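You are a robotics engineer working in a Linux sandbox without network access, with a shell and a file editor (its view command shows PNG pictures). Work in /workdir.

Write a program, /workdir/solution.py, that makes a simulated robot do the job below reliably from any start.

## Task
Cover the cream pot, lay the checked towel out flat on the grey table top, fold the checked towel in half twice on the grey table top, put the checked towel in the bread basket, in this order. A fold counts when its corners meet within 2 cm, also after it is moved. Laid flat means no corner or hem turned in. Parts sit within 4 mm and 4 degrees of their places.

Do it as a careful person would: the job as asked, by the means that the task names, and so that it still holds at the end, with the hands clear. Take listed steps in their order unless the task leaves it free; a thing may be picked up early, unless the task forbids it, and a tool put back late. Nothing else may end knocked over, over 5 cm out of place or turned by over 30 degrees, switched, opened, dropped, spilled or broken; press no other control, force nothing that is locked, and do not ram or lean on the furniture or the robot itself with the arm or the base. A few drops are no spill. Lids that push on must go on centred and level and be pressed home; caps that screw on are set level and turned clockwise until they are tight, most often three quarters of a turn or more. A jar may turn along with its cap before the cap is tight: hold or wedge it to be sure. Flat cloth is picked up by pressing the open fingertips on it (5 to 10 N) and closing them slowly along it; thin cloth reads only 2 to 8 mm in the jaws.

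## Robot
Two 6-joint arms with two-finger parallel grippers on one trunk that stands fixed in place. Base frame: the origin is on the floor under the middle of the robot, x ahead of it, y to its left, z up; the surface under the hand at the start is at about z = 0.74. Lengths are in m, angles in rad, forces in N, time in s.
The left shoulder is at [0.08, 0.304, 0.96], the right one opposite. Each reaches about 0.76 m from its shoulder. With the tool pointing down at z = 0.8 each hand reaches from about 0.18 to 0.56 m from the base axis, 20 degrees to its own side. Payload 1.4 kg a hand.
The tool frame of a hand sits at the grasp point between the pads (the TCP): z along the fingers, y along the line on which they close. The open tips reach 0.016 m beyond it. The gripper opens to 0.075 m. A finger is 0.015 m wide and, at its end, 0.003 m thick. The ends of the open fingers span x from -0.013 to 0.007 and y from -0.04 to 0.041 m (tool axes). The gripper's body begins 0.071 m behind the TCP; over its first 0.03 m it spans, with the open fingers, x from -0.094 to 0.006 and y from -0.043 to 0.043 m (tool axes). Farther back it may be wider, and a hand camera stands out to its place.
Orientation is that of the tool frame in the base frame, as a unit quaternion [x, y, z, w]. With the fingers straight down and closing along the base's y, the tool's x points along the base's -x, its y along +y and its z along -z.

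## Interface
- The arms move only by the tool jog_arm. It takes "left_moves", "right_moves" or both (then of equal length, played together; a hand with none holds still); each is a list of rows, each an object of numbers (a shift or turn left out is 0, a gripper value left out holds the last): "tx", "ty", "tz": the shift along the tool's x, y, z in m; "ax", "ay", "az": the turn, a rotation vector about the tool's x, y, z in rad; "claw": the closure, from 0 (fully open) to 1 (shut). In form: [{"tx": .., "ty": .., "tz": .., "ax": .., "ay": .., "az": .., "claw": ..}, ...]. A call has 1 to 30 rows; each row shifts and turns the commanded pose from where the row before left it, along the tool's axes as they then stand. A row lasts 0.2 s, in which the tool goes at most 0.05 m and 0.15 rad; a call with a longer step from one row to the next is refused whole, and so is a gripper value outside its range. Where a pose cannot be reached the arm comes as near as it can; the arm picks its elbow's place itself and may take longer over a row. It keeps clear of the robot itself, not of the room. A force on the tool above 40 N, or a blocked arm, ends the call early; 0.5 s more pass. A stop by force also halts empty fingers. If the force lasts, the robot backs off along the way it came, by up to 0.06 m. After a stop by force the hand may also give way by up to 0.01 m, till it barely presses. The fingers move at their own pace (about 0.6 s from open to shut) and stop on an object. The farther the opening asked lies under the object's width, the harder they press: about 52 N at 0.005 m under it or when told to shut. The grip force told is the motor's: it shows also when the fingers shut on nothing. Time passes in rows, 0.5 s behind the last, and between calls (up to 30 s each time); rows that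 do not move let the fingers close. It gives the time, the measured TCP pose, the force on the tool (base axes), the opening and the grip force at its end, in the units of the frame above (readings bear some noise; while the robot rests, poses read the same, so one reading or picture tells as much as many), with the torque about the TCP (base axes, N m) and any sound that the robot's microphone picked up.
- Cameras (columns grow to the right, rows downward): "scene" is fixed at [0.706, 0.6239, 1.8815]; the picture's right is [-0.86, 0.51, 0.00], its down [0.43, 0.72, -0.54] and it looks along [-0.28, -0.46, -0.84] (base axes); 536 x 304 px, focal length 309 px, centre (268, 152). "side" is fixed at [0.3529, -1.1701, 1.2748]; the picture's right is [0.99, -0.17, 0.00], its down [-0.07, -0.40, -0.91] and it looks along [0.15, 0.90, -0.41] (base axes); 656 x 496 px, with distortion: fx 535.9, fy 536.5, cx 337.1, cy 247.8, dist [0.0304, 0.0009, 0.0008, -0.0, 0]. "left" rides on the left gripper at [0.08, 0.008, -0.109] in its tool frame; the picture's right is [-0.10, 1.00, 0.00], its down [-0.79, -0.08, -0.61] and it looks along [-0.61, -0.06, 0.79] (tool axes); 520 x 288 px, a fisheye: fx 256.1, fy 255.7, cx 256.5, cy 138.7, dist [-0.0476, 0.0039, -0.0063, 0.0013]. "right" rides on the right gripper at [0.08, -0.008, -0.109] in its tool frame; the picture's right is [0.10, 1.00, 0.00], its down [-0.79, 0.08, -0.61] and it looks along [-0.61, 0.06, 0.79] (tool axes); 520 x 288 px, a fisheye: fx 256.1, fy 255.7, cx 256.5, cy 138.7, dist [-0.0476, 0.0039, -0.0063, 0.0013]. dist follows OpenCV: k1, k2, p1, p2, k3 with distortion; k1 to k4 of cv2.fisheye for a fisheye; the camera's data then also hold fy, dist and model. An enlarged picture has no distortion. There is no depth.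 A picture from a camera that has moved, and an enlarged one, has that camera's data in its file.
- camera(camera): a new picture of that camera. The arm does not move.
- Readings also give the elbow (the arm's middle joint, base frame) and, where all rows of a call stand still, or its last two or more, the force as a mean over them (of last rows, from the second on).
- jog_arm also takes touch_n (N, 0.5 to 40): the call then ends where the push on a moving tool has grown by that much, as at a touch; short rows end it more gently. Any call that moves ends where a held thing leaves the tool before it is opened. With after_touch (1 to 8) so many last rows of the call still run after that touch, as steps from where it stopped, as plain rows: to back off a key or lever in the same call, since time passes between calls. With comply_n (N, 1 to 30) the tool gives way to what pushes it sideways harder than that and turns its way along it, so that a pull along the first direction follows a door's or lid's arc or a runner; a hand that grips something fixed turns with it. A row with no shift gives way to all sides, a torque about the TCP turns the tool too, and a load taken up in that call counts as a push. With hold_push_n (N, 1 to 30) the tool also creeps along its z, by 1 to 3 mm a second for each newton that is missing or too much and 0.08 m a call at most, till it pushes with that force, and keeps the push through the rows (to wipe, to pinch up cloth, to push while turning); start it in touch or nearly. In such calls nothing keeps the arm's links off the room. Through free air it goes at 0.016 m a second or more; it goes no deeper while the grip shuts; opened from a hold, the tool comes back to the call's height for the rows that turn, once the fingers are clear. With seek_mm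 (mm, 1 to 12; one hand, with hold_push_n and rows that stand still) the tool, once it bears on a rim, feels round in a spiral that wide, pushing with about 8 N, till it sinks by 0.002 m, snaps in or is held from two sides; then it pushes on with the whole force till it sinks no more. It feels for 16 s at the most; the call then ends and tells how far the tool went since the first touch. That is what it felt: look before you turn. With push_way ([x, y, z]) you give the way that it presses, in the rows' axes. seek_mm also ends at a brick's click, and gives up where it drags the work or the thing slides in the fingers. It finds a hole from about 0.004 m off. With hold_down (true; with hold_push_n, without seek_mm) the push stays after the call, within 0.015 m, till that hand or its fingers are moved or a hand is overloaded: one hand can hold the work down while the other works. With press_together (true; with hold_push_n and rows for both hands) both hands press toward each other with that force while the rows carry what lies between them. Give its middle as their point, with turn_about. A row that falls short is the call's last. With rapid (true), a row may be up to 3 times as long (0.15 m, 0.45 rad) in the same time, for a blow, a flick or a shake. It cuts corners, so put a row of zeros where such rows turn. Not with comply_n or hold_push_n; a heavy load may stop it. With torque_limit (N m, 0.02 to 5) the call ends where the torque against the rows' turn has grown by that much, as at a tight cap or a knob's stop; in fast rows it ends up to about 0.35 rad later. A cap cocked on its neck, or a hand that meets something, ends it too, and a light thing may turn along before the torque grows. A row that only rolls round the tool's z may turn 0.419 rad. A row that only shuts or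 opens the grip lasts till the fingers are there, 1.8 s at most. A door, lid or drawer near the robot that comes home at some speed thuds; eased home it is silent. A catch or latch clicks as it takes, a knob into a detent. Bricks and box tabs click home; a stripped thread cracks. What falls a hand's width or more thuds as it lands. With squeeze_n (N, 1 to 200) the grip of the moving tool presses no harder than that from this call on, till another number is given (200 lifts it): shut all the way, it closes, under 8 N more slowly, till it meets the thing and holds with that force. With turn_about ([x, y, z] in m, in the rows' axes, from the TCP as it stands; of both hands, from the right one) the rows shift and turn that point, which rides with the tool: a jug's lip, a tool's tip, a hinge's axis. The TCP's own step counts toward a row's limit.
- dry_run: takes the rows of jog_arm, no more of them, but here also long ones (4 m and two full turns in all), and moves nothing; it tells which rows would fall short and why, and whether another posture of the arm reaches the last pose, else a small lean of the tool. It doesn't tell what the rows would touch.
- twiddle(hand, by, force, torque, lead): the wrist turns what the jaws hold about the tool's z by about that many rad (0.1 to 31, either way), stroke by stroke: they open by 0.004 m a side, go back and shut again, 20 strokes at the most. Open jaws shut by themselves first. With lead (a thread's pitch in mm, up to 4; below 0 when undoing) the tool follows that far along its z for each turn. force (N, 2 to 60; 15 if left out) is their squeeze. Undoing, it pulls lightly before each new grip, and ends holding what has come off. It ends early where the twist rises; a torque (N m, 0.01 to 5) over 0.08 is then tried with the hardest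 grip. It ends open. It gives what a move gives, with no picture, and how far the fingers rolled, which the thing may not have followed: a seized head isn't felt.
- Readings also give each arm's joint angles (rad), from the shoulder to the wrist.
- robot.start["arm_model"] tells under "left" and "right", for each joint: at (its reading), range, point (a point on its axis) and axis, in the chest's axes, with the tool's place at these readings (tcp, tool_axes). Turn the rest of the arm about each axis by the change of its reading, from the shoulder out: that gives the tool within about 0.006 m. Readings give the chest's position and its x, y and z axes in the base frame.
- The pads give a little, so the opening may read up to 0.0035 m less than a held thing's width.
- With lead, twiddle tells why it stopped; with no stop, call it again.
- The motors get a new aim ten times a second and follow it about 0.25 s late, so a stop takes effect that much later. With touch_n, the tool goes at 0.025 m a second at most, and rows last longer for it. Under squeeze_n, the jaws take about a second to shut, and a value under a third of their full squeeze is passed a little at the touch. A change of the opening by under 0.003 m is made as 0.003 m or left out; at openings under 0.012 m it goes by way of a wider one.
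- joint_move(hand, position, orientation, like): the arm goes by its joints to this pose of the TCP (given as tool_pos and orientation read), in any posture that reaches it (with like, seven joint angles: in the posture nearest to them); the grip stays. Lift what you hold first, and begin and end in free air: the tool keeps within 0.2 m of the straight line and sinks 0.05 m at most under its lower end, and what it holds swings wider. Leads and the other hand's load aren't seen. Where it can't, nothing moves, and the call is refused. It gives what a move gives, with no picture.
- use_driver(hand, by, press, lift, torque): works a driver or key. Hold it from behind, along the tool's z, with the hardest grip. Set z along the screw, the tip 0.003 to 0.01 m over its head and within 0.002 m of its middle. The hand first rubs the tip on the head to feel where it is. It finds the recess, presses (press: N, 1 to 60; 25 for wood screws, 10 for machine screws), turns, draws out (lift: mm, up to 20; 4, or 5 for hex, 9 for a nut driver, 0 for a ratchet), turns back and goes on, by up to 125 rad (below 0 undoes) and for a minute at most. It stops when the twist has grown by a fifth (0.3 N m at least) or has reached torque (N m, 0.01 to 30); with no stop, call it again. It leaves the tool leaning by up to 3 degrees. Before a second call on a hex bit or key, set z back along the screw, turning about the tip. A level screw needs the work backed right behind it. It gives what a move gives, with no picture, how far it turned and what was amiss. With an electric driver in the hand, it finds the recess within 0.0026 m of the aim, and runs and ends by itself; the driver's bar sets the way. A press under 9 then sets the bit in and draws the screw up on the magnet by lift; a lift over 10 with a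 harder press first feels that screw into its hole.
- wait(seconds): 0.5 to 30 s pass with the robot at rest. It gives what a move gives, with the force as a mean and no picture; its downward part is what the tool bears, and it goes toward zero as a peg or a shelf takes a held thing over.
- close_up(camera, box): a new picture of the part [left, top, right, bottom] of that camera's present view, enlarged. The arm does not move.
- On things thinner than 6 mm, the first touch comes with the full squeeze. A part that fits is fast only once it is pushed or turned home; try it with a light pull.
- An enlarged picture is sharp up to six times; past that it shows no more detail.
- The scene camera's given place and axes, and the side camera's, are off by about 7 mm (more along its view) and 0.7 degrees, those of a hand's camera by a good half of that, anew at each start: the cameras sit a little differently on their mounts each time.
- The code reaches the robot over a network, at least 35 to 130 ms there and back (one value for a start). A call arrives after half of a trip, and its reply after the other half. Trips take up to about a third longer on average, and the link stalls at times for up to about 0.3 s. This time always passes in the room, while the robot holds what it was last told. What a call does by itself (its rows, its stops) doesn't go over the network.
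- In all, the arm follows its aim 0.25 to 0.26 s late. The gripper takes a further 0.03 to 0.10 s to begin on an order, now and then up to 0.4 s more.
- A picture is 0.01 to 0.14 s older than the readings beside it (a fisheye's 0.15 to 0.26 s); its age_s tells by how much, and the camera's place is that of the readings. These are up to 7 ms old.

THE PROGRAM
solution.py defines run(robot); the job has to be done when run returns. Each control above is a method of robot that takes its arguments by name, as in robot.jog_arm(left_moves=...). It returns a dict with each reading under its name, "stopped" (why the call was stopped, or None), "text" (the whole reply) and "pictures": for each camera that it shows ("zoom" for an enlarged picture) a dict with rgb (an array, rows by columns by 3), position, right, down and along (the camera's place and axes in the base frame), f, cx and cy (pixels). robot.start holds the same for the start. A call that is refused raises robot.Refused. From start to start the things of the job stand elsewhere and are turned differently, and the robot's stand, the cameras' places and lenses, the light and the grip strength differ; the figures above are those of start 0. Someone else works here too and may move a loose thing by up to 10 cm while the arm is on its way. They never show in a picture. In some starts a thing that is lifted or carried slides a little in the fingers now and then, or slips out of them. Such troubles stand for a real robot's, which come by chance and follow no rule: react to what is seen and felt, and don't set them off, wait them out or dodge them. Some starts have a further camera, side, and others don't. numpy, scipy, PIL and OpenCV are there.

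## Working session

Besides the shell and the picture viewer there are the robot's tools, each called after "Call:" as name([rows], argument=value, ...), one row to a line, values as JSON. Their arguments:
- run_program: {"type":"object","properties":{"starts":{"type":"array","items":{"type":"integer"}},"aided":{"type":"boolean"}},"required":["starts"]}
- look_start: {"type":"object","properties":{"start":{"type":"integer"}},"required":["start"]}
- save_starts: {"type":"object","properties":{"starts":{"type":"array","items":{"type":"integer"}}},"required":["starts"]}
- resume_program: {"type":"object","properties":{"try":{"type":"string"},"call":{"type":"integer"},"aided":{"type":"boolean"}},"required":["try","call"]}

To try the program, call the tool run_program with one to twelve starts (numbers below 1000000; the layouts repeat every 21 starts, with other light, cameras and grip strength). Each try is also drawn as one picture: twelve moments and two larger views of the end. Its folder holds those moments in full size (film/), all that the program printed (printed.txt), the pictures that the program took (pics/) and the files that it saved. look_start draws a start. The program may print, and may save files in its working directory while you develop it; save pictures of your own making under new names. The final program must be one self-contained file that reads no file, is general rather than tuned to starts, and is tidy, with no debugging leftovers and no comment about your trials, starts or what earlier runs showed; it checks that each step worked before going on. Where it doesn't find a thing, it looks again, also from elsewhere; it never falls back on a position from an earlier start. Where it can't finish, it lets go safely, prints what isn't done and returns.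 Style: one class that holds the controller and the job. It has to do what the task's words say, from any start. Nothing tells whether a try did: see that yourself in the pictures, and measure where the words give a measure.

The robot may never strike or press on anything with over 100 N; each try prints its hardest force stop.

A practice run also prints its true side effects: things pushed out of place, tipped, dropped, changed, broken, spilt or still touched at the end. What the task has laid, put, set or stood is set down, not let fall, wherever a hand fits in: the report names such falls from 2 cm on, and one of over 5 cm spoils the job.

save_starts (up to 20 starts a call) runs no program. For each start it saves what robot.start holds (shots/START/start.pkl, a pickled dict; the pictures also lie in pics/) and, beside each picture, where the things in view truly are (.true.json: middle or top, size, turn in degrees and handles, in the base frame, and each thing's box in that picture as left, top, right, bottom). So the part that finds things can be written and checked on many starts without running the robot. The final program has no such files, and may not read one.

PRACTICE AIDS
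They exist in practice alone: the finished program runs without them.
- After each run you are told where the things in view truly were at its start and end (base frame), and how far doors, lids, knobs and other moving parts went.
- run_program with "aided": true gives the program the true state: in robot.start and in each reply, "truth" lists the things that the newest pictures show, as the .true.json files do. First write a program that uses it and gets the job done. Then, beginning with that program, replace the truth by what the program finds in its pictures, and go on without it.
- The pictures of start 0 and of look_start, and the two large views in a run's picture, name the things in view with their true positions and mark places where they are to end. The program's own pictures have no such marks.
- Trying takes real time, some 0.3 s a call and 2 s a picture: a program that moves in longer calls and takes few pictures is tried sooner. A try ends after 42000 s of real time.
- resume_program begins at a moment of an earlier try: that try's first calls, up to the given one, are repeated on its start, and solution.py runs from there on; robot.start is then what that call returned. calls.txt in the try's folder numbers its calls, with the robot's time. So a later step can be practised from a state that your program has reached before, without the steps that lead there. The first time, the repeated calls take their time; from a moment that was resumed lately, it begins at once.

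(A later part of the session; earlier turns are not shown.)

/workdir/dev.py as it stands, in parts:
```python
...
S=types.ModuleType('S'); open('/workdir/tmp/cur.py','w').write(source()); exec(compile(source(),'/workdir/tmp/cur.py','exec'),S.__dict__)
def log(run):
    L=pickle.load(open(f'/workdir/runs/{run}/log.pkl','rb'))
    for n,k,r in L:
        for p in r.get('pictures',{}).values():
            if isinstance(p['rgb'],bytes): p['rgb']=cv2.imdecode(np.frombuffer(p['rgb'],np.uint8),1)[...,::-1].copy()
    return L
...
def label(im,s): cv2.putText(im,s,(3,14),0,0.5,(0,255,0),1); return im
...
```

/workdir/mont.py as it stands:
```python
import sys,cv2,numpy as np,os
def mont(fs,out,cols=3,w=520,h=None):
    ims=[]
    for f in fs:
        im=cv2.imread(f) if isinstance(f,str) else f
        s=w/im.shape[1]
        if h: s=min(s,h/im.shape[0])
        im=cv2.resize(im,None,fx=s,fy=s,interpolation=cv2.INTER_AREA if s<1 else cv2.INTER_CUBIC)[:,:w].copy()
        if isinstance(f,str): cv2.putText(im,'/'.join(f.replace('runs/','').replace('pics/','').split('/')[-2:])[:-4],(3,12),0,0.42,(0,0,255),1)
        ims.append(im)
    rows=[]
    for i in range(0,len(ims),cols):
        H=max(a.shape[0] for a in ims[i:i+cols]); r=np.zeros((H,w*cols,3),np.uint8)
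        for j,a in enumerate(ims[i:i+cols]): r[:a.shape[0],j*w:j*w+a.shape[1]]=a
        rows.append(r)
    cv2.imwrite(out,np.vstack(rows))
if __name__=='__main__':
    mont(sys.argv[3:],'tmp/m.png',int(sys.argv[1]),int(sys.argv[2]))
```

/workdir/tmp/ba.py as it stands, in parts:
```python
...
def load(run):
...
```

```bash
cd /workdir; export OMP_NUM_THREADS=1; cat tmp/base.py tmp/e8.py; cat tmp/p4.py tmp/z.py tmp/a6.py; cat runs/034_start107/out.txt | tail -50 | cut -c1-250
```

```text
LAYOUTS={0: [0.564, 0.436, 0.345, -0.363], 1: [0.595, 0.196, 0.45, -0.518], 2: [0.734, 0.29, 0.483, -0.496], 3: [0.275, 0.726, 0.716, 0.027], 4: [0.647, 0.035, 0.401, -0.687], 5: [0.607, 0.198, 0.441, -0.519], 6: [0.656, 0.304, 0.441, -0.395], 7: [0.681, 0.192, 0.45, -0.525], 8: [0.641, 0.042, 0.395, -0.688], 9: [0.695, 0.303, 0.41, -0.423], 10: [0.6, 0.283, 0.445, -0.453], 11: [0.622, 0.21, 0.439, -0.56], 12: [0.605, 0.341, 0.373, -0.436], 13: [0.579, 0.261, 0.391, -0.447], 14: [0.693, 0.396, 0.41, -0.324], 15: [0.497, 0.336, 0.304, -0.402], 16: [0.645, 0.432, 0.44, -0.322], 17: [0.695, 0.179, 0.441, -0.586], 18: [0.593, 0.278, 0.345, -0.514], 19: [0.643, 0.276, 0.379, -0.512], 20: [0.655, 0.297, 0.413, -0.448]}
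def layout(R):
    k=np.array(R.th['sour cream lid']['centre'][:2]+R.th['basket']['top'][:2]); return min(LAYOUTS,key=lambda s:norm(k-LAYOUTS[s]))
def setup(R):
    J=TowelJob(R)
    def note(*a):
        R.say(*a); th=R.th
        if a[0]=='table' and 'grey table top' in th: T=th['grey table top']; R.say('  ERR',(a[1]-np.r_[T['top'][:2],np.radians(T['yaw']+90)])*[1000,1000,57.3])
        if a[0]=='basket' and 'basket' in th: T=th['basket']; R.say('  ERR',(a[1]-np.r_[T['top'][:2],np.radians(T['yaw']+90)])*[1000,1000,57.3])
        if a[0] in('inspected','lid held') and 'sour cream lid' in th: R.say('  TRUE',th['sour cream pot']['centre'],th['sour cream lid']['centre'],th['sour cream lid']['tilt'])
        if a[0] in('hanging','laid','TROUBLE','shot','shot2'):
            P=at_height(J.spot(-0.17,J.centre),0.8)
            if a[0]=='shot2':
                H=[J.fingertips(h) for h in HANDS if J.holds(h)]; P=np.mean(H,0) if H else np.mean(fresh(J,R),0); P[2]=(P[2]+.74)/2
            dev_zoom(J,'side' if a[0] in('shot2','hanging') and 'side' in R.start['pictures'] and not(a[0]=='shot2' and P[1]<-.3 and P[1]*R.start['pictures']['side']['position'][1]>0) else 'scene',P,0.4 if a[0]!='shot2' else 0.25); R.towel()
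        if a[0]=='setting':
            for h in a[1:]: R.say(h,J.fingertips(h))
    J.note=note
    return J
def gaps(R,tag,pairs):
    C=R.towel(); R.say('GAP',tag,[((C[a]-C[b])*1000).round().tolist() for a,b in pairs])
def fresh(J,R):
    if not any(t['name']=='checked towel' for t in R.log[-1][2].get('truth',[])): J.look('scene')
    return np.array(R.th['checked towel']['own_corners'])
KEYS='joint_error base_error mount table_middle table_turn pot lid basket basket_edge board board_edge centre lane'.split()
def keep(J): pickle.dump({k:getattr(J,k) for k in KEYS},open('job.pkl','wb'))
def restore(R):
    now=R.wait(seconds=0.5); R.camera(camera='scene'); t0=R.start['time_s']
    s=min(STATES,key=lambda s:min(abs(t-t0)+1000*norm(np.array(p)-now['left_tool_pos']) for t,p in STATES[s][2])); st,d,_=STATES[s]
    R.start={**st,'pictures':{c:{**p,'rgb':np.zeros(p['rgb'],np.uint8)} for c,p in st['pictures'].items()}}
    J=setup(R); J.__dict__.update(d); J.state=now
    if J.board is None: J.board=np.r_[J.spot(J.board_edge+.047,.355),J.table_turn]; J.lane=max(-.17,J.abreast(.35))
    keep(J); pickle.dump(R.start,open('start.pkl','wb'))
    for h in HANDS: J.take_stock(h)
    R.say('restored',s); return J,s
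class Late(Exception): pass
def pairs(C): return [((C[a]-C[b])*1000).round().astype(int).tolist() for a,b in ((0,3),(1,2),(0,1),(2,3))]
def experiment(R):
    J=setup(R); n=layout(R); J.inset2={0:.04,15:.02,18:.055,4:.02,8:.04,2:.055,1:.02,6:.04,9:.055,12:.02,13:.04,14:.055}.get(n,.04); R.say('layout',n,J.inset2); base=J.note
    def note(*a):
        if a[0]=='folded':
            towel=a[1]; C=fresh(J,R); R.say('FOLDED',round(towel.area,3),(a[2]*1000).round(1),'GAP',pairs(C))
            if J.off_basket(towel.points.mean(0))>0:
                m,ahead,aside=J.frame_of(towel)
                if towel.area>.4:
                    for h in HANDS: J.park(OTHER[h]); J.view_down(h,m+SIDE[h]*.75*aside,.14)
                else: J.park('right'); J.view_down('left',m,.17)
            dev_zoom(J,'scene',at_height(towel.points.mean(0),.75),.27 if towel.area>.4 else .17)
            return
        if a[0]=='ridge':
            for h in a[1:]: J.look(h)
            R.say('RIDGE',[round(J.opening(h),4) for h in a[1:]],[J.fingertips(h) for h in a[1:]]); R.towel(); return
        if a[0]=='shot2' and a[1]!='hangs': return
        if a[0]=='hanging': return
        base(*a)
        if a[0]=='flat?':
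            C=fresh(J,R); R.say('  TRUE sides',(norm(C-np.roll(C,1,0))*1000).round(),'z',((C[:,2]-.74)*1000).round(),'x',(J.on_table(C)[:,0]*1000).round())
        if a[0]=='COVERED': keep(J)
        if a[0]=='ROUND' and R.t>LIMIT: raise Late()
    J.note=note
    try:
        J.work(); R.say('DONE'); J.survey=lambda:None; J.cover_pot=lambda:None
        while R.t<LIMIT-200: J.work(); R.say('DONE')
    except Late: pass
LIMIT=560
import sys; sys.path.insert(0,'.')
from dev import *
ims=[]; cols=int(sys.argv[2])
for a in sys.argv[3:]:
    s,ii=a.split(':'); J,V,L=any_job(f'{sys.argv[1]}_start{s}')
    for i in ii.split(','):
        try:
            t,C=towel_at(J,V,L,int(i)); ims.append(label(show_towel(t,pts=C),f'{s}:{i} a={t.area:.2f}'))
        except RuntimeError as e: print(s,i,e)
mont(ims,'tmp/m.png',cols,1560//cols)
"""raw pictures: z.py RUN COLS s:calls (a call means the latest picture at or before it)"""
import sys; sys.path.insert(0,'.')
from dev import *
ims=[]; cols=int(sys.argv[2])
for a in sys.argv[3:]:
    s,ii=a.split(':'); L=log(f'{sys.argv[1]}_start{s}')
    for i in map(int,ii.split(',')):
        j=max(q for q in range(1,i+1) if L[q][0] in('camera','close_up')); P=L[j][2]['pictures']; p=P.get('zoom') or P[L[j][1]['camera']]
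        im=p['rgb'][...,::-1].copy(); ims.append(label(im,f"{s}:{j} {L[j][1]['camera']}"))
os.path.exists('tmp/m.png') and os.remove('tmp/m.png'); mont(ims,'tmp/m.png',cols,1560//cols)
import sys; sys.path.insert(0,'.')
from dev import *
tw=lambda r:next((t for t in r.get('truth',[]) if t['name']=='checked towel'),None)
for a in sys.argv[1:]:
    run,h,lo,hi=a.split(':'); L=pickle.load(open(f'runs/{run}/log.pkl','rb')); print(run)
    for i in range(int(lo),int(hi)):
        n,k,r=L[i]
        if n=='jog_arm' and tw(r):
            ax=S.Rotation.from_quat(r[h+'_orientation']).as_matrix(); p=np.array(r[h+'_tool_pos'])+ax@S.FINGERTIP
            print(i,r['time_s'],p.round(3),'y',ax[:,1].round(2),'z',ax[:,2].round(2),r[h+'_grip_width'],((np.array(tw(r)['own_corners'])-p)*1000).round().astype(int).tolist())
[232 384s 3486r] LAY 0.421 away
[235 390s 3579r] setting left right
[235 390s 3579r] left [0.597 0.325 0.775]
[235 390s 3579r] right [ 0.593 -0.091  0.774]
[243 400s 3616r] laid
[244 400s 3618r]  towel [[0.298, -0.124, 0.741], [0.312, 0.35, 0.741], [0.628, 0.34, 0.757], [0.624, -0.115, 0.741]] 0.94 0.763
[244 400s 3618r] flat? 0.997 [ 0.022 -0.    -0.006  0.019] [0.028 0.011 0.008 0.024] [-0.003 -0.    -0.33  -0.313]
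[244 400s 3618r]   TRUE sides [326. 474. 317. 455.] z [ 1.  1. 17.  1.] x [-322. -311.    5.    4.]
[244 400s 3618r] ROUND 1.0 [(np.float64(1.04), np.False_, np.True_), (np.float64(0.85), np.True_, np.True_)] [np.float64(0.6), np.float64(0.82), np.float64(0.53), np.float64(0.57)]
[244 400s 3618r] smooth {'left': (array([0.336, 0.325, 0.74 , 0.   , 0.   , 0.   ]), array([-0.026, -0.026,  0.   ]))}
[248 409s 3668r] dragged {'left': (array([-0.013, -0.013,  0.   ]), [3.0, 3.1, 11.7])}
[255 416s 3698r] laid
[256 416s 3701r]  towel [[0.298, -0.124, 0.741], [0.297, 0.34, 0.741], [0.624, 0.346, 0.748], [0.624, -0.115, 0.741]] 0.95 0.755
[256 416s 3701r] flat? 1.01 [ 0.006 -0.     0.006  0.01 ] [0.018 0.011 0.007 0.007] [-0.009 -0.    -0.33  -0.329]
[256 416s 3701r]   TRUE sides [326. 464. 327. 461.] z [1. 1. 8. 1.] x [-322. -326.    1.    4.]
[256 416s 3701r] FLAT
[256 416s 3701r] aim [0, 0, -1, -1, 2, 4, 3]
[263 427s 3738r] misses {'left': np.float64(-1.0), 'right': np.float64(-3.4)}
[269 438s 3910r] pinched {'left': 0.0028, 'right': 0.0028}
[271 438s 3915r] RIDGE [0.0028, 0.0028] [array([0.453, 0.328, 0.748]), array([ 0.449, -0.114,  0.744])]
[271 438s 3915r]  towel [[0.316, -0.13, 0.741], [0.314, 0.345, 0.741], [0.61, 0.351, 0.743], [0.607, -0.121, 0.741]] 0.91 0.766
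[273 442s 3998r] shot2 hangs
[274 442s 4000r]  towel [[0.591, -0.229, 0.769], [0.599, 0.244, 0.774], [0.616, 0.245, 0.773], [0.593, -0.22, 0.768]] 0.13 0.939
[276 447s 4073r] setting left right
[276 447s 4073r] left [0.36  0.221 0.761]
[276 447s 4073r] right [ 0.358 -0.22   0.762]
[284 457s 4114r] FOLDED 0.53 [12.5 13.9] GAP [[-7, -4, -1], [-5, -3, -3], [0, -474, 2], [-2, 473, 0]]
[292 472s 4151r] aim [1, 0, 0, 0, -1, 2, 2]
[298 479s 4179r] misses {'left': np.float64(-1.1)}
[301 484s 4285r] pinched {'left': 0.0036}
[302 484s 4288r] RIDGE [0.0036] [array([0.47 , 0.002, 0.757])]
[302 484s 4288r]  towel [[0.528, -0.196, 0.745], [0.528, 0.201, 0.743], [0.534, 0.203, 0.746], [0.534, -0.191, 0.745]] 0.43 0.798
[305 492s 4388r] shot2 hangs
[306 492s 4390r]  towel [[0.512, 0.467, 0.82], [0.513, 0.491, 0.821], [0.536, 0.489, 0.838], [0.518, 0.452, 0.834]] 0.07 1.051
[308 500s 4519r] setting left
[308 500s 4519r] left [0.498 0.08  0.764]
[316 509s 4585r] FOLDED 0.265 [13.1 10.6] GAP [[-7, 4, 1], [-9, 1, -1], [7, -2, -8], [-5, 5, 10]]
[328 526s 4633r] basket [ 0.473 -0.501 -0.09 ] True
[328 526s 4633r]   ERR [-9.999 -4.748  0.827]
[333 536s 4700r] scooped 0.0036
[336 547s 4861r] shot2 hangs
[337 547s 4863r]  towel [[0.633, -0.56, 0.814], [0.656, -0.568, 0.817], [0.642, -0.584, 0.829], [0.621, -0.557, 0.812]] 0.09 1.046
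[339 553s 4986r] setting right
[339 553s 4986r] right [ 0.405 -0.493  0.77 ]
[343 558s 5030r] FOLDED 0.276 [13.4 17.5] GAP [[42, -20, 0], [6, 14, 0], [-3, -7, -6], [39, -27, 6]]
[344 558s 5031r] in basket -0.018306495365801367
[351 569s 5061r] inspected [0.677 0.134 0.798 0.    0.   ] [ 0.679  0.135  0.802  0.005 -0.023] 1 1.0
[351 569s 5061r]   TRUE [0.685, 0.13, 0.775] [0.687, 0.131, 0.814] 0
[352 572s 5069r] DONE
[352 572s 5069r] end
```

```bash
cd /workdir; export OMP_NUM_THREADS=1; python3 tmp/z.py 034 4 107:305,315,316,336 106:237,247,248,269 117:227,237,238,258 118:238,248,249,270; ls runs/034_start107 runs/034_start107/film | head -40
```

```text
runs/034_start107:
calls.txt
film
film.png
job.pkl
log.pkl
out.txt
pics
printed.txt
solution.py

runs/034_start107/film:
00_0s.png
01_23s.png
02_53s.png
03_81s.png
04_109s.png
05_143s.png
06_183s.png
07_232s.png
08_295s.png
09_387s.png
10_486s.png
11_572s.png
```

View /workdir/tmp/m.png

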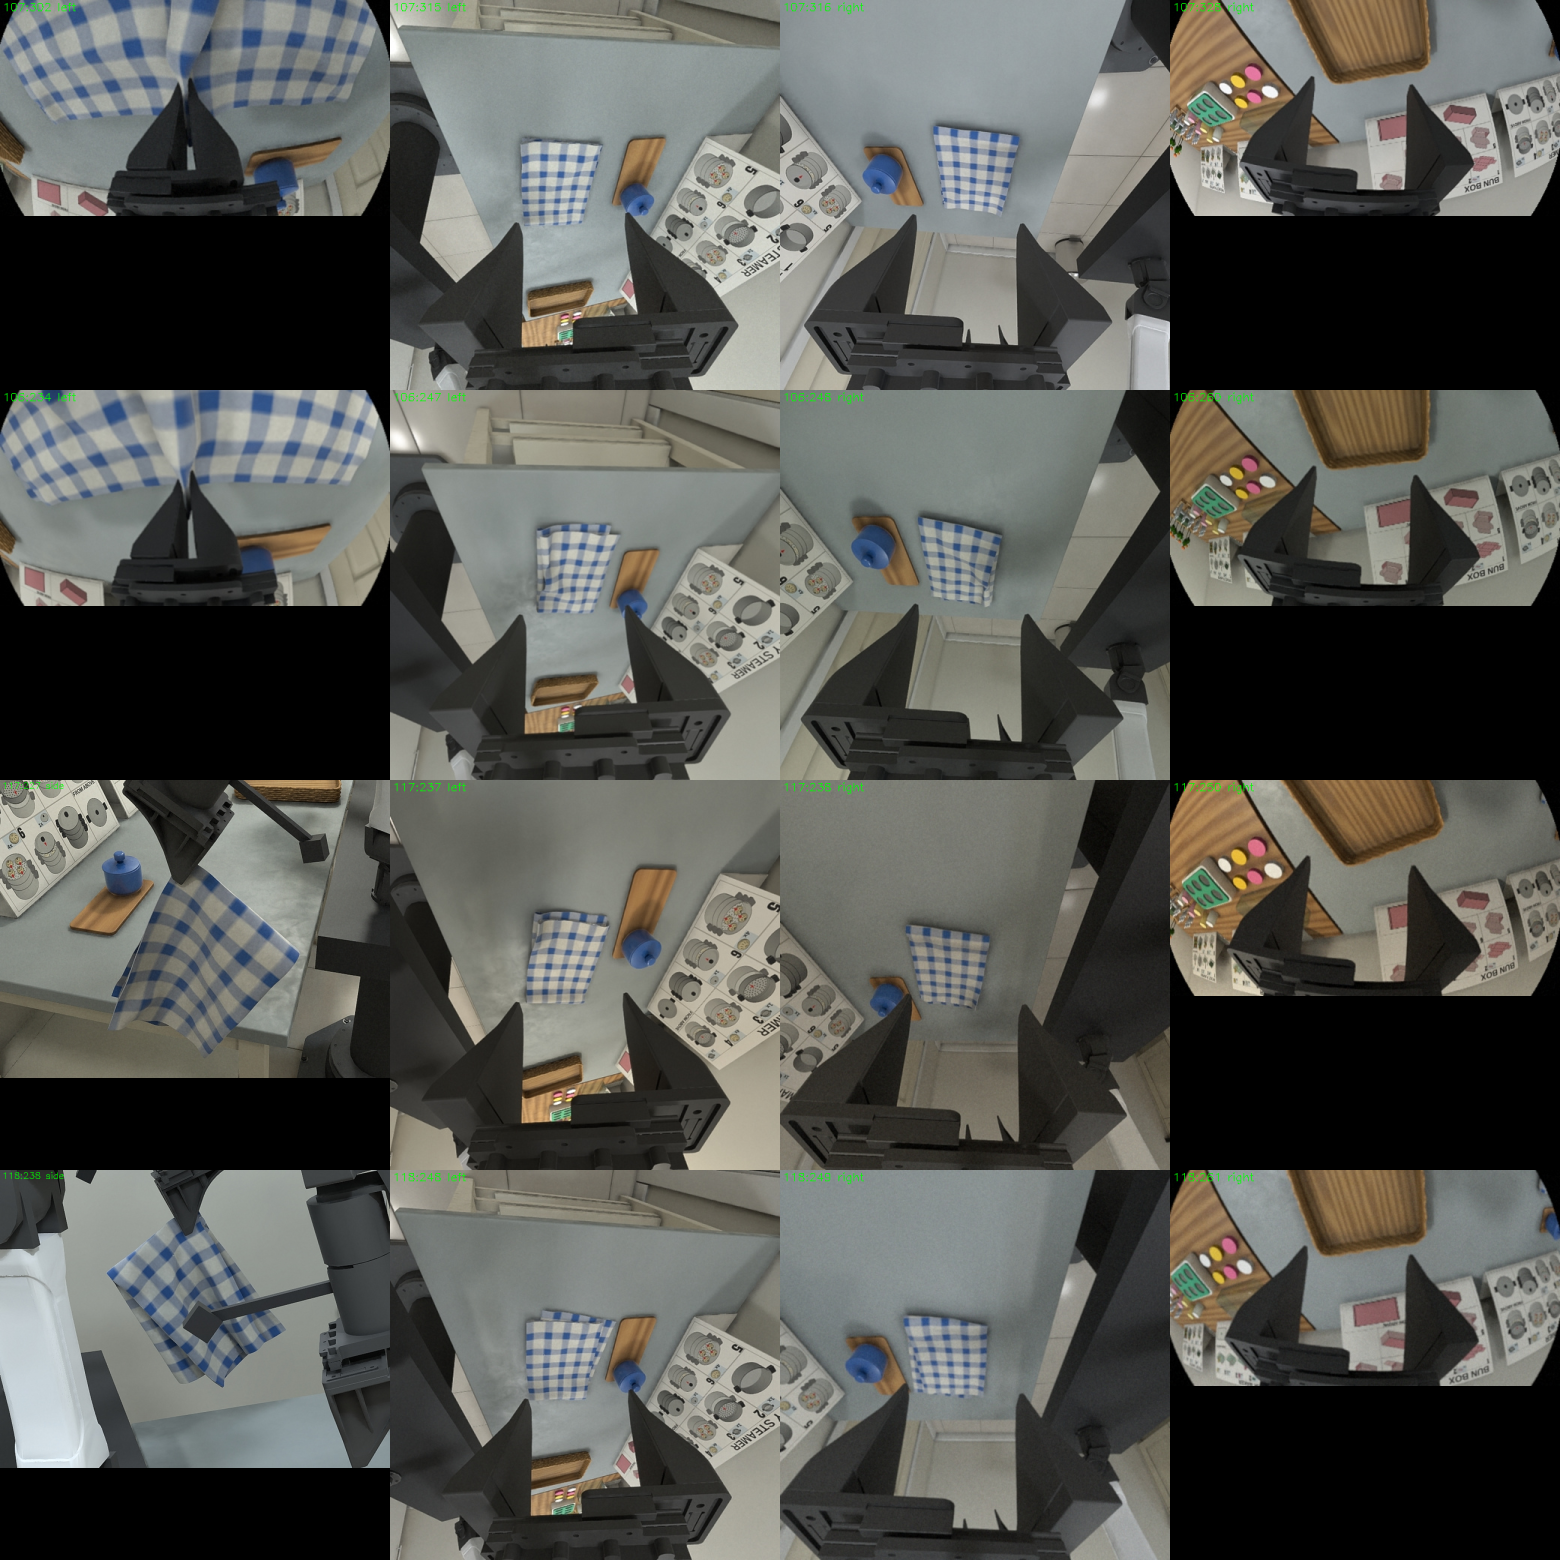

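```bash
cd /workdir; export OMP_NUM_THREADS=1; cat > tmp/zz.py <<'E'
"""zooms of fixed cameras between two log notes: zz.py RUN COLS starts [from-note]"""
import sys; sys.path.insert(0,'.')
from dev import *
import re
ims=[]; cols=int(sys.argv[2])
for s in sys.argv[3].split(','):
    run=f'{sys.argv[1]}_start{s}'; L=log(run); txt=open(f'runs/{run}/out.txt').read()
    key=sys.argv[4] if len(sys.argv)>4 else 'FLAT'
    m=re.search(r'\[(\d+) .*\] '+key,txt); lo=int(m.group(1)) if m else 0
    js=[j for j in range(lo,len(L)) if L[j][0]=='close_up' and L[j][1]['camera'] in('scene','side')]
    if len(sys.argv)>5: js=[js[k] for k in map(int,sys.argv[5].split(',')) if k<len(js)]
    for j in js:
        im=L[j][2]['pictures']['zoom']['rgb'][...,::-1].copy(); ims.append(label(im,f"{s}:{j} {L[j][1]['camera']}"))
os.path.exists('tmp/m.png') and os.remove('tmp/m.png'); mont(ims,'tmp/m.png',cols,1560//cols)
E
python3 tmp/zz.py 034 4 107,106,117,118,111,119,123 FLAT 2,3,4,5
```

```text
(no output)
```

View /workdir/tmp/m.png

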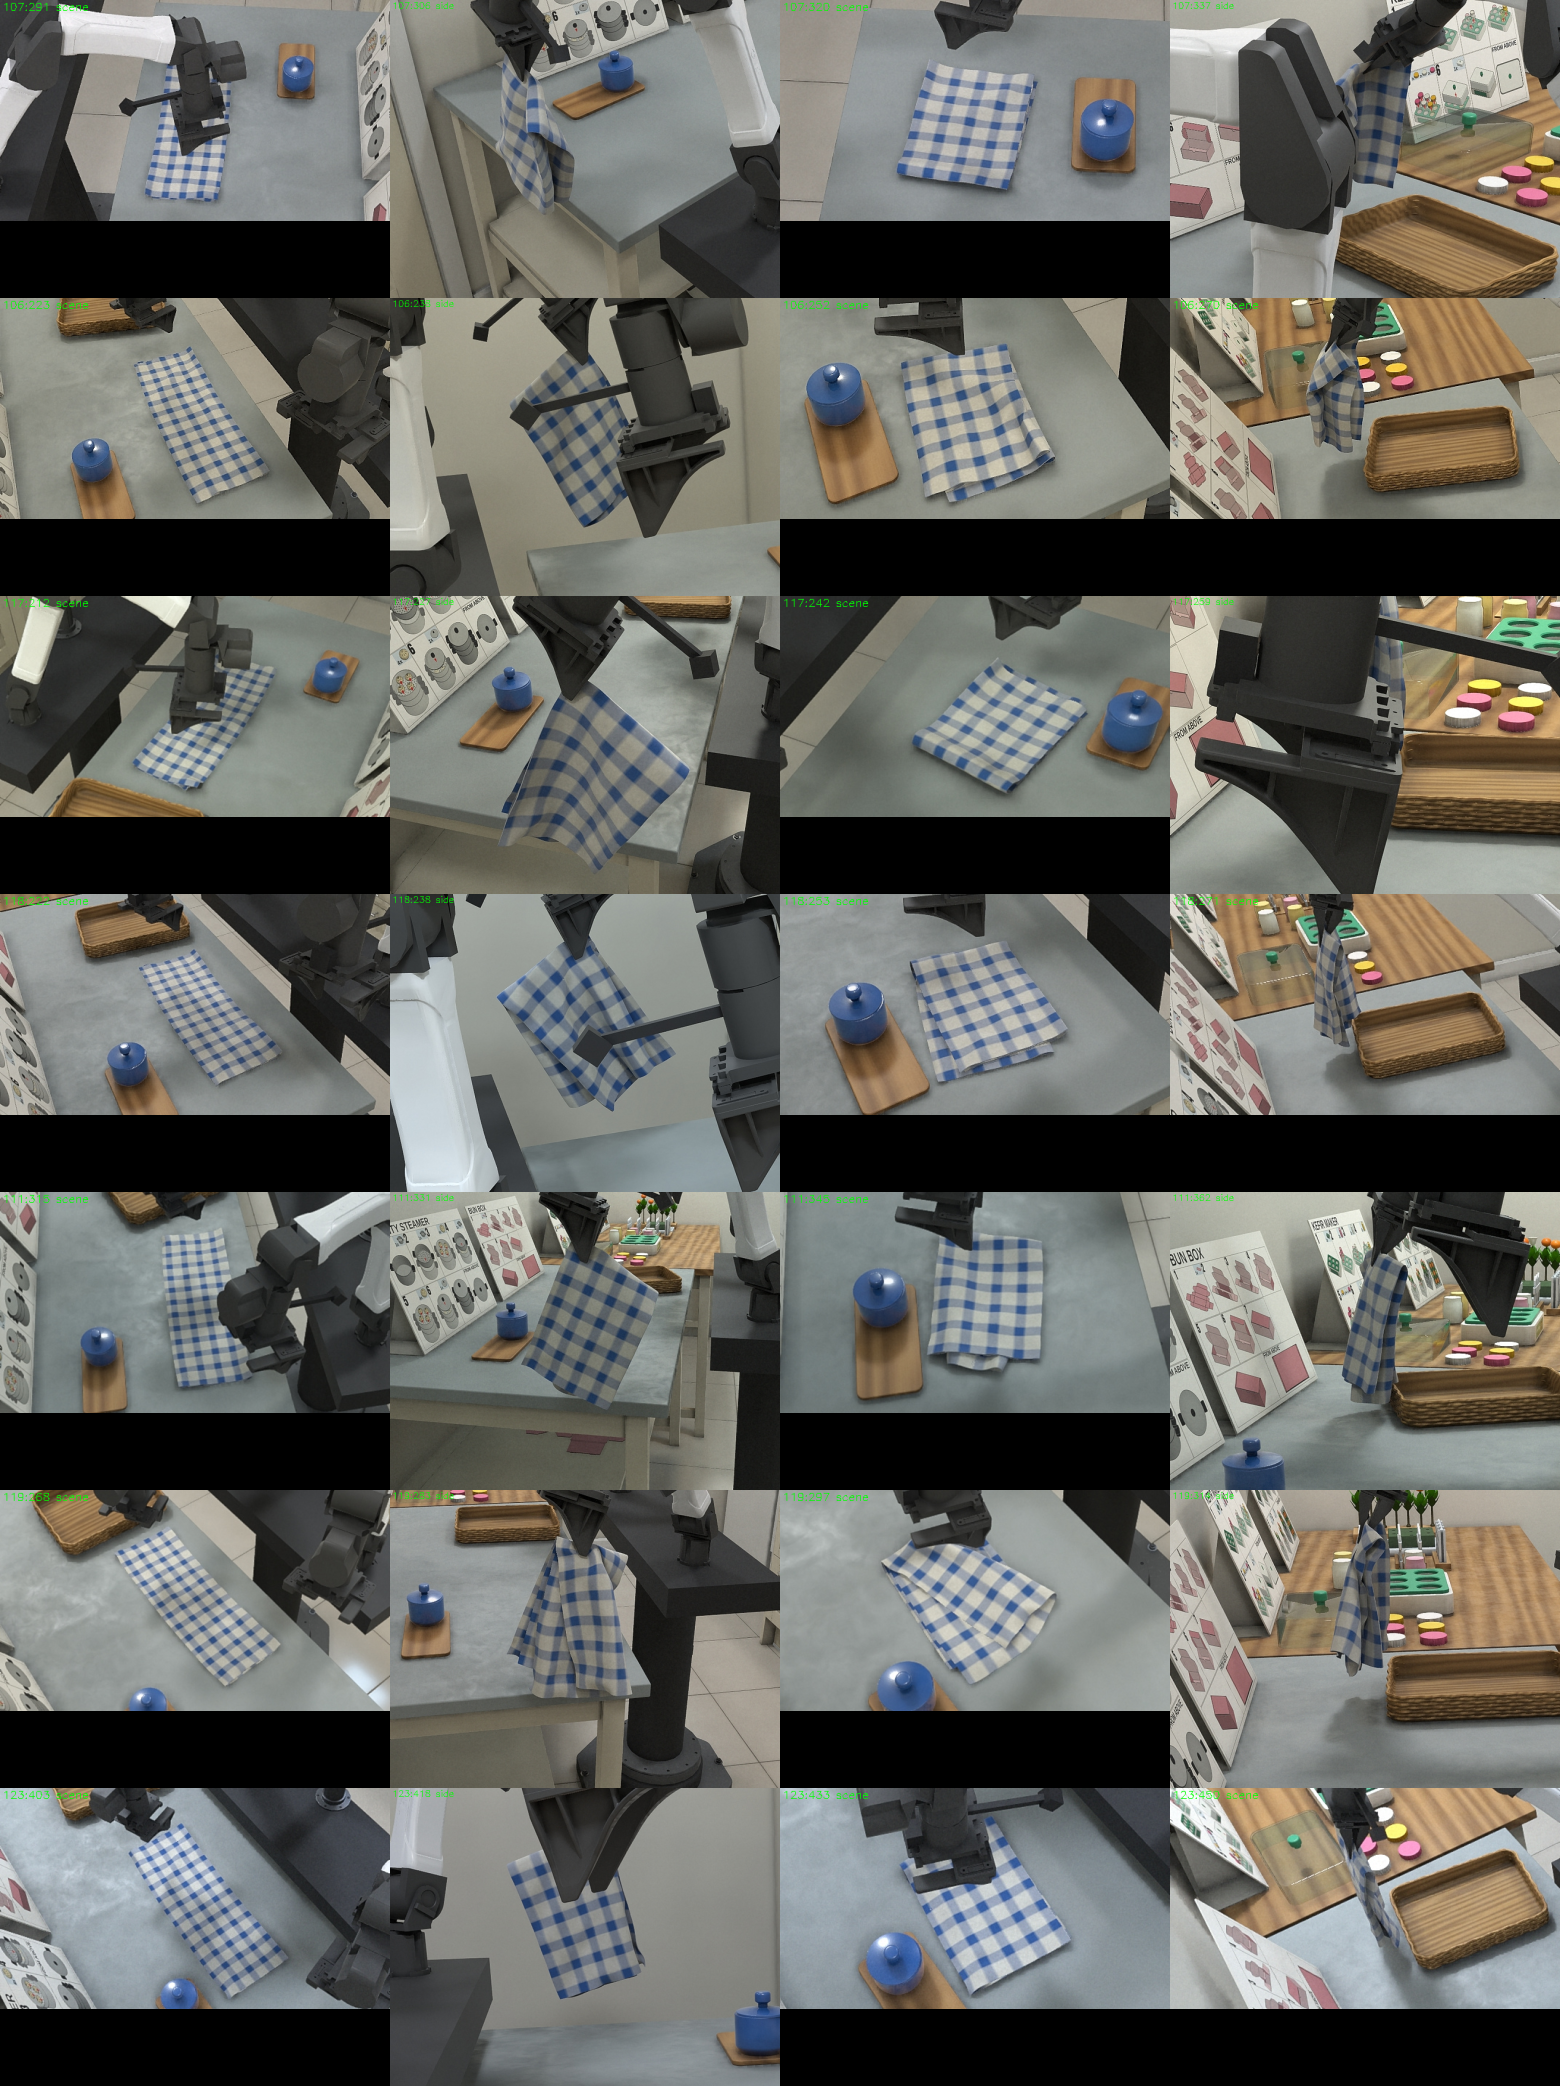

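```bash
cd /workdir; mkdir -p sim; cat > sim/cloth.py <<'E'
"""my own stand-in for the towel, to compare manoeuvres"""
import numpy as np, mujoco, time, cv2
NX,NY=19,27   # vertices along x (short), y (long)
LX,LY=.331,.473
def build(lb=.022,mu=.6,muc=.4,rho=.25,dt=.002,rad=.001,basket=None,it=30,damp=.0):
    B=lb**3*rho*9.81; t=.001; young=12*B/t**3
    geo=''
    if basket is not None:
        bx,by=basket
        for sx,sy,px,py in((.004,.1175,.1485,0),(.004,.1175,-.1485,0),(.1525,.004,0,.1135),(.1525,.004,0,-.1135)):
            geo+=f'<geom type="box" size="{sx} {sy} .0225" pos="{bx+px} {by+py} .0225" friction="{mu}"/>'
    xml=f'''<mujoco><option timestep="{dt}" solver="CG" iterations="{it}" tolerance="1e-7" integrator="implicitfast" jacobian="sparse" viscosity="0" density="0"/><size memory="200M"/>
    <worldbody><geom type="plane" size="2 2 .1" friction="{mu}" priority="1" solref=".005 1"/>{geo}
    <flexcomp name="c" type="grid" count="{NX} {NY} 1" spacing="{LX/(NX-1)} {LY/(NY-1)} .01" pos="0 0 {rad}" radius="{rad}" dim="2" mass="{rho*LX*LY}">
    <edge equality="true" solref=".005 1" solimp=".99 .999 .001"/><elasticity young="{young}" poisson="0" thickness="{t}" elastic2d="bend" damping="{damp}"/>
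    <contact selfcollide="auto" internal="false" friction="{muc}" solref=".005 1" condim="3"/></flexcomp></worldbody></mujoco>'''
    m=mujoco.MjModel.from_xml_string(xml); m.dof_damping[:]=rho*LX*LY/NX/NY*1.0
    return m,mujoco.MjData(m)
if __name__=='__main__':
    m,d=build(); print(m.nv,m.nflexedge); t=time.time()
    for i in range(200): mujoco.mj_step(m,d)
    print((time.time()-t)/d.time,d.ncon,d.solver_niter[:2])
E
OMP_NUM_THREADS=1 python3 sim/cloth.py; grep -h "towel \[\[" runs/034_start1{06,07,17,18}/out.txt | tail -30 | sed 's/.*\]\]//' | tr '\n' ';'; python3 - <<'E'
import pickle
L=pickle.load(open('/workdir/runs/034_start107/log.pkl','rb'))
for i in (256,283,291,315,322,343):
    for t in L[i][2].get('truth',[]):
        if t['name']=='checked towel': print(i,t)
E
```

```text
1539 1448
5507.4633955955505 50 [1 0]
 0.67 0.781; 0.94 0.763; 0.95 0.755; 0.91 0.766; 0.13 0.939; 0.43 0.798; 0.07 1.051; 0.09 1.046; 0.21 0.81; 0.35 0.879; 0.27 0.947; 0.52 0.791; 0.64 0.78; 0.95 0.757; 0.9 0.775; 0.14 0.94; 0.45 0.785; 0.09 1.048; 0.06 1.031; 0.23 0.809; 0.27 0.874; 0.35 0.951; 0.47 0.801; 0.74 0.775; 0.95 0.76; 0.9 0.777; 0.12 0.933; 0.45 0.786; 0.08 1.046; 0.07 1.046;256 {'name': 'checked towel', 'centre': [0.456, 0.111, 0.742], 'corners': [[0.297, 0.34, 0.741], [0.298, -0.124, 0.741], [0.624, -0.115, 0.741], [0.624, 0.346, 0.748]], 'top_z': 0.755, 'own_corners': [[0.298, -0.124, 0.741], [0.297, 0.34, 0.741], [0.624, 0.346, 0.748], [0.624, -0.115, 0.741]], 'lies_open': 0.95}
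283 {'name': 'checked towel', 'centre': [0.44, 0.003, 0.742], 'corners': [[0.351, 0.237, 0.753], [0.357, -0.231, 0.755], [0.518, -0.23, 0.746], [0.516, 0.243, 0.746]], 'top_z': 0.755, 'own_corners': [[0.511, -0.234, 0.745], [0.511, 0.24, 0.743], [0.516, 0.243, 0.746], [0.518, -0.23, 0.746]], 'lies_open': 0.52}
291 {'name': 'checked towel', 'centre': [0.44, 0.003, 0.742], 'corners': [[0.351, 0.237, 0.753], [0.357, -0.231, 0.755], [0.518, -0.23, 0.746], [0.516, 0.243, 0.746]], 'top_z': 0.755, 'own_corners': [[0.511, -0.234, 0.745], [0.511, 0.24, 0.743], [0.516, 0.243, 0.746], [0.518, -0.23, 0.746]], 'lies_open': 0.52}
315 {'name': 'checked towel', 'centre': [0.484, 0.165, 0.744], 'corners': [[0.386, 0.058, 0.747], [0.548, 0.035, 0.75], [0.58, 0.266, 0.741], [0.414, 0.29, 0.741]], 'top_z': 0.758, 'own_corners': [[0.573, 0.27, 0.742], [0.566, 0.272, 0.75], [0.575, 0.271, 0.751], [0.58, 0.266, 0.741]], 'lies_open': 0.26}
322 {'name': 'checked towel', 'centre': [0.484, 0.165, 0.744], 'corners': [[0.386, 0.058, 0.747], [0.548, 0.035, 0.75], [0.58, 0.266, 0.741], [0.414, 0.29, 0.741]], 'top_z': 0.758, 'own_corners': [[0.573, 0.27, 0.742], [0.566, 0.272, 0.75], [0.575, 0.271, 0.751], [0.58, 0.266, 0.741]], 'lies_open': 0.26}
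343 {'name': 'checked towel', 'centre': [0.486, -0.495, 0.75], 'corners': [[0.36, -0.568, 0.749], [0.593, -0.585, 0.752], [0.606, -0.419, 0.746], [0.373, -0.403, 0.755]], 'top_z': 0.766, 'own_corners': [[0.596, -0.578, 0.746], [0.599, -0.571, 0.752], [0.593, -0.585, 0.752], [0.554, -0.558, 0.746]], 'lies_open': 0.26}WARNING: Nan, Inf or huge value in QACC at DOF 500. The simulation is unstable. Time = 0.0660.
```

```bash
cd /workdir/sim; cat > t0.py <<'E'
from cloth import *
for kw in (dict(lb=.001),dict(lb=.01),dict(lb=.022),dict(lb=.022,dt=.001)):
    m,d=build(**kw); t=time.time(); n=150
    for i in range(n): mujoco.mj_step(m,d)
    print(kw,(time.time()-t)/n/m.opt.timestep,d.time,d.ncon,d.nefc,d.solver_niter[:2],d.flexvert_xpos[:,2].min(),d.flexvert_xpos[:,2].max(),abs(m.flex_bending).max())
E
OMP_NUM_THREADS=1 python3 t0.py
```

```text
{'lb': 0.001} 88.60665957132974 0.03600000000000002 100 1848 [30  0] -290.05221726042066 181.68213905442758 2.199566799009888e-05
{'lb': 0.01} 65.45857508977254 0.04000000000000002 100 1848 [30  0] -17.169291869455726 24.717708308938274 0.021995667990098885
{'lb': 0.022} 50.91108560562134 0.03600000000000002 50 1648 [30  0] -0.0043296207739374004 0.0012511571340319402 0.2342098727585728
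{'lb': 0.022, 'dt': 0.001} 80.09534041086833 0.03400000000000002 50 1648 [30  0] -0.004603935316579954 0.0021124529582328523 0.2342098727585728WARNING: Nan, Inf or huge value in QACC at DOF 52. The simulation is unstable. Time = 0.0440.

WARNING: Nan, Inf or huge value in QACC at DOF 94. The simulation is unstable. Time = 0.0520.

WARNING: Nan, Inf or huge value in QACC at DOF 500. The simulation is unstable. Time = 0.0660.

WARNING: Nan, Inf or huge value in QACC at DOF 365. The simulation is unstable. Time = 0.0580.
```

```bash
cd /workdir; export OMP_NUM_THREADS=1; rm -rf sim; cat > tmp/a13.py <<'E'
import sys; sys.path.insert(0,'.')
from dev import *
import re
tw=lambda r:next((t for t in r.get('truth',[]) if t['name']=='checked towel'),None)
for s in sys.argv[2:]:
    run=f'{sys.argv[1]}_start{s}'; L=pickle.load(open(f'runs/{run}/log.pkl','rb')); T=open(f'runs/{run}/out.txt').read()
    i0=[int(x) for x in re.findall(r'\[(\d+) .*\] RIDGE',T)][1]; print(run)
    for i in range(i0-1,i0+7):
        n,k,r=L[i]; h='left'
        if n=='jog_arm' and tw(r):
            ax=S.Rotation.from_quat(r[h+'_orientation']).as_matrix(); p=np.array(r[h+'_tool_pos'])+ax@S.FINGERTIP
            f=lambda c:((np.array(c)-p)*1000).round().astype(int).tolist()
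            print(i,p.round(3),'x',ax[:,0].round(2),'y',ax[:,1].round(2),'own',f(tw(r)['own_corners']),'out',f(tw(r)['corners']),'c',f(tw(r)['centre']))
E
python3 tmp/a13.py 034 106 117 118 111 107
```

```text
034_start106
233 [ 0.465 -0.009  0.763] x [-0.97  0.09 -0.23] y [0.09 1.   0.01] own [[25, -199, -22], [33, 211, -22], [37, 213, -18], [34, -182, -22]] out [[-127, 231, -10], [-125, -209, -22], [25, -199, -22], [37, 213, -18]] c [-56, 11, -17]
235 [ 0.459 -0.006  1.012] x [-0.76  0.08 -0.64] y [0.07 1.   0.05] own [[77, 43, -220], [72, 44, -207], [83, 77, -190], [80, 43, -198]] out [[-33, -49, -263], [44, -4, -222], [83, 77, -190], [-105, 84, -84]] c [-11, 14, -132]
236 [ 0.458 -0.005  1.03 ] x [-0.76  0.08 -0.65] y [0.07 1.   0.04] own [[82, 36, -219], [77, 34, -206], [96, 65, -187], [83, 37, -196]] out [[-35, -49, -262], [45, -9, -220], [96, 65, -187], [-103, 85, -83]] c [-10, 14, -131]
237 [0.355 0.437 1.027] x [-0.77  0.13 -0.63] y [0.06 0.99 0.13] own [[83, 30, -212], [77, 25, -201], [95, 59, -179], [83, 30, -190]] out [[-33, -53, -247], [52, -19, -215], [95, 59, -179], [-99, 64, -78]] c [-4, -2, -126]
239 [0.5   0.092 0.779] x [-0.93  0.15 -0.33] y [-0.04  0.87  0.49] own [[26, 224, -33], [24, 209, -35], [52, 204, -33], [40, 202, -37]] out [[-144, 14, -36], [11, -2, 20], [52, 204, -33], [-123, 227, -23]] c [-51, 108, -31]
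240 [0.515 0.06  0.777] x [-0.88  0.11 -0.46] y [-0.11  0.9   0.42] own [[25, 226, -31], [24, 211, -33], [52, 206, -31], [40, 205, -35]] out [[-145, 16, -34], [7, 1, 20], [52, 206, -31], [-124, 228, -21]] c [-51, 109, -30]
034_start117
222 [ 0.444 -0.004  0.756] x [-0.99  0.06 -0.12] y [ 0.06  1.   -0.01] own [[25, -204, -15], [35, 202, -15], [39, 203, -14], [35, -196, -13]] out [[-121, 224, -1], [-124, -220, 1], [35, -196, -13], [39, 203, -14]] c [-56, 1, -10]
224 [ 0.437 -0.002  0.999] x [-0.84  0.05 -0.54] y [0.05 1.   0.02] own [[99, -7, -202], [95, 3, -185], [107, 36, -176], [102, -10, -178]] out [[-140, 13, -74], [-134, -15, -81], [102, -10, -178], [107, 36, -176]] c [-14, 0, -122]
225 [ 0.437 -0.002  1.02 ] x [-0.82  0.04 -0.56] y [0.05 1.   0.  ] own [[101, 8, -201], [93, 23, -186], [95, 54, -177], [102, 8, -178]] out [[-137, 18, -76], [-133, -11, -83], [97, -1, -165], [95, 54, -177]] c [-14, 1, -122]
226 [0.305 0.58  1.019] x [-0.82  0.06 -0.56] y [0.04 1.   0.04] own [[100, 23, -201], [87, 35, -187], [81, 72, -177], [100, 23, -177]] out [[-134, 23, -78], [-131, -7, -85], [97, 13, -165], [81, 72, -177]] c [-13, 5, -122]
228 [0.416 0.22  0.777] x [-0.97  0.22 -0.14] y [0.12 0.85 0.52] own [[44, 211, -36], [39, 197, -33], [50, 195, -32], [54, 192, -36]] out [[-150, 6, -27], [6, -15, 25], [44, 211, -36], [-110, 230, -36]] c [-49, 103, -28]
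229 [0.462 0.074 0.774] x [-0.96  0.21 -0.21] y [0.08 0.86 0.51] own [[42, 215, -33], [38, 201, -30], [49, 199, -29], [53, 196, -33]] out [[-150, 6, -27], [6, -14, 23], [42, 215, -33], [-111, 231, -33]] c [-49, 105, -26]
034_start118
233 [ 0.42  -0.003  0.755] x [-1.   -0.01  0.01] y [-0.01  1.    0.01] own [[55, -204, -14], [47, 199, -14], [52, 200, -14], [63, -194, -12]] out [[-112, 215, -1], [-97, -220, 2], [55, -204, -14], [52, 200, -14]] c [-35, -2, -10]
235 [0.421 0.001 0.995] x [-0.92 -0.03 -0.38] y [-0.01  1.   -0.06] own [[136, -14, -162], [102, 22, -179], [111, 29, -173], [107, -19, -171]] out [[-110, 24, -76], [-116, -7, -61], [136, -14, -162], [111, 29, -173]] c [2, -1, -106]
236 [0.418 0.002 0.998] x [-0.92 -0.03 -0.38] y [-0.01  1.   -0.05] own [[138, -12, -161], [105, 10, -178], [114, 18, -172], [98, -10, -175]] out [[-108, 27, -76], [-116, -3, -60], [138, -12, -161], [114, 18, -172]] c [3, -2, -105]
237 [0.316 0.475 1.004] x [-0.94 -0.02 -0.33] y [-0.02  1.   -0.01] own [[132, -7, -166], [99, 19, -181], [107, 26, -175], [97, -7, -176]] out [[-113, 28, -69], [-117, -4, -55], [132, -7, -166], [107, 26, -175]] c [0, 6, -104]
239 [0.429 0.131 0.779] x [-1.   -0.01 -0.05] y [-0.04  0.84  0.54] own [[78, 190, -34], [39, 192, -35], [46, 192, -33], [65, 181, -38]] out [[-127, -16, -25], [30, -20, 26], [78, 190, -34], [-119, 202, -24]] c [-33, 89, -30]
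240 [0.442 0.079 0.77 ] x [-0.98 -0.02 -0.21] y [-0.12  0.89  0.45] own [[84, 191, -25], [45, 193, -26], [52, 193, -24], [71, 182, -29]] out [[-129, -8, -15], [25, -17, 33], [84, 191, -25], [-112, 208, -16]] c [-29, 92, -23]
034_start111
326 [0.435 0.059 0.753] x [-1.    0.05  0.03] y [ 0.05  1.   -0.06] own [[60, 199, 0], [70, -188, -12], [61, -193, -4], [56, 198, -4]] out [[-103, 219, 0], [-86, -220, 4], [70, -188, -12], [60, 199, 0]] c [-29, 1, -8]
328 [0.435 0.06  0.997] x [-0.95  0.05 -0.31] y [ 0.06  1.   -0.04] own [[109, 26, -176], [60, -90, -173], [62, -89, -175], [93, 19, -183]] out [[-110, -40, -53], [62, -89, -175], [109, 26, -176], [-100, 0, -104]] c [2, -4, -108]
329 [0.435 0.06  1.007] x [-0.95  0.04 -0.32] y [ 0.06  1.   -0.05] own [[109, 17, -175], [54, -92, -172], [55, -89, -175], [93, 12, -181]] out [[-114, -32, -52], [54, -92, -172], [109, 17, -175], [-94, 12, -118]] c [1, -3, -107]
330 [0.371 0.535 1.011] x [-0.92  0.04 -0.39] y [ 0.05  1.   -0.02] own [[104, 28, -175], [46, -86, -176], [46, -82, -181], [88, 23, -181]] out [[-119, -32, -56], [46, -86, -176], [104, 28, -175], [-86, 23, -150]] c [-4, 2, -108]
332 [0.477 0.168 0.773] x [-1.    0.02 -0.06] y [-0.01  0.89  0.46] own [[67, 193, -22], [-24, 178, -32], [-25, 187, -31], [62, 190, -24]] out [[-120, 0, -25], [33, -17, 32], [67, 193, -22], [-96, 217, -26]] c [-21, 97, -21]
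333 [0.507 0.077 0.762] x [-0.94 -0.01 -0.34] y [-0.13  0.94  0.32] own [[72, 192, -12], [-19, 182, -21], [-19, 191, -20], [67, 190, -13]] out [[-125, 11, -14], [21, -12, 39], [72, 192, -12], [-89, 225, -15]] c [-19, 101, -13]
034_start107
301 [ 0.474 -0.01   0.764] x [-0.98 -0.04 -0.22] y [-0.04  1.   -0.03] own [[53, -186, -19], [54, 211, -21], [60, 213, -18], [60, -181, -19]] out [[-106, 218, -10], [-104, -194, -11], [60, -181, -19], [60, 213, -18]] c [-25, 13, -17]
303 [ 0.469 -0.004  0.995] x [-0.86 -0.08 -0.51] y [-0.03  0.99 -0.12] own [[114, -2, -185], [112, 28, -185], [130, 48, -167], [120, -11, -170]] out [[-70, -16, -122], [110, -19, -160], [130, 48, -167], [-96, 59, -43]] c [9, 12, -105]
304 [ 0.468 -0.005  1.015] x [-0.85 -0.09 -0.52] y [-0.02  0.99 -0.13] own [[116, -6, -182], [116, 17, -183], [136, 16, -164], [105, -42, -169]] out [[-75, -6, -109], [105, -42, -169], [136, 16, -164], [-93, 61, -43]] c [11, 11, -104]
305 [0.416 0.481 1.011] x [-0.91 -0.02 -0.41] y [-0.04  1.    0.03] own [[95, -18, -191], [96, 5, -190], [119, 4, -173], [100, -33, -177]] out [[-77, -25, -112], [100, -33, -177], [119, 4, -173], [-94, 48, -28]] c [3, 0, -101]
307 [0.494 0.106 0.777] x [-0.94  0.01 -0.34] y [-0.16  0.87  0.46] own [[66, 200, -35], [58, 202, -27], [67, 202, -26], [73, 197, -36]] out [[-115, 13, -1], [30, -8, 33], [73, 197, -36], [-94, 215, -36]] c [-21, 96, -26]
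308 [0.502 0.068 0.771] x [-0.89 -0.02 -0.45] y [-0.21  0.9   0.39] own [[71, 202, -29], [63, 204, -21], [73, 203, -20], [78, 198, -30]] out [[-114, 6, -5], [26, -3, 35], [78, 198, -30], [-88, 222, -30]] c [-18, 100, -22]
```

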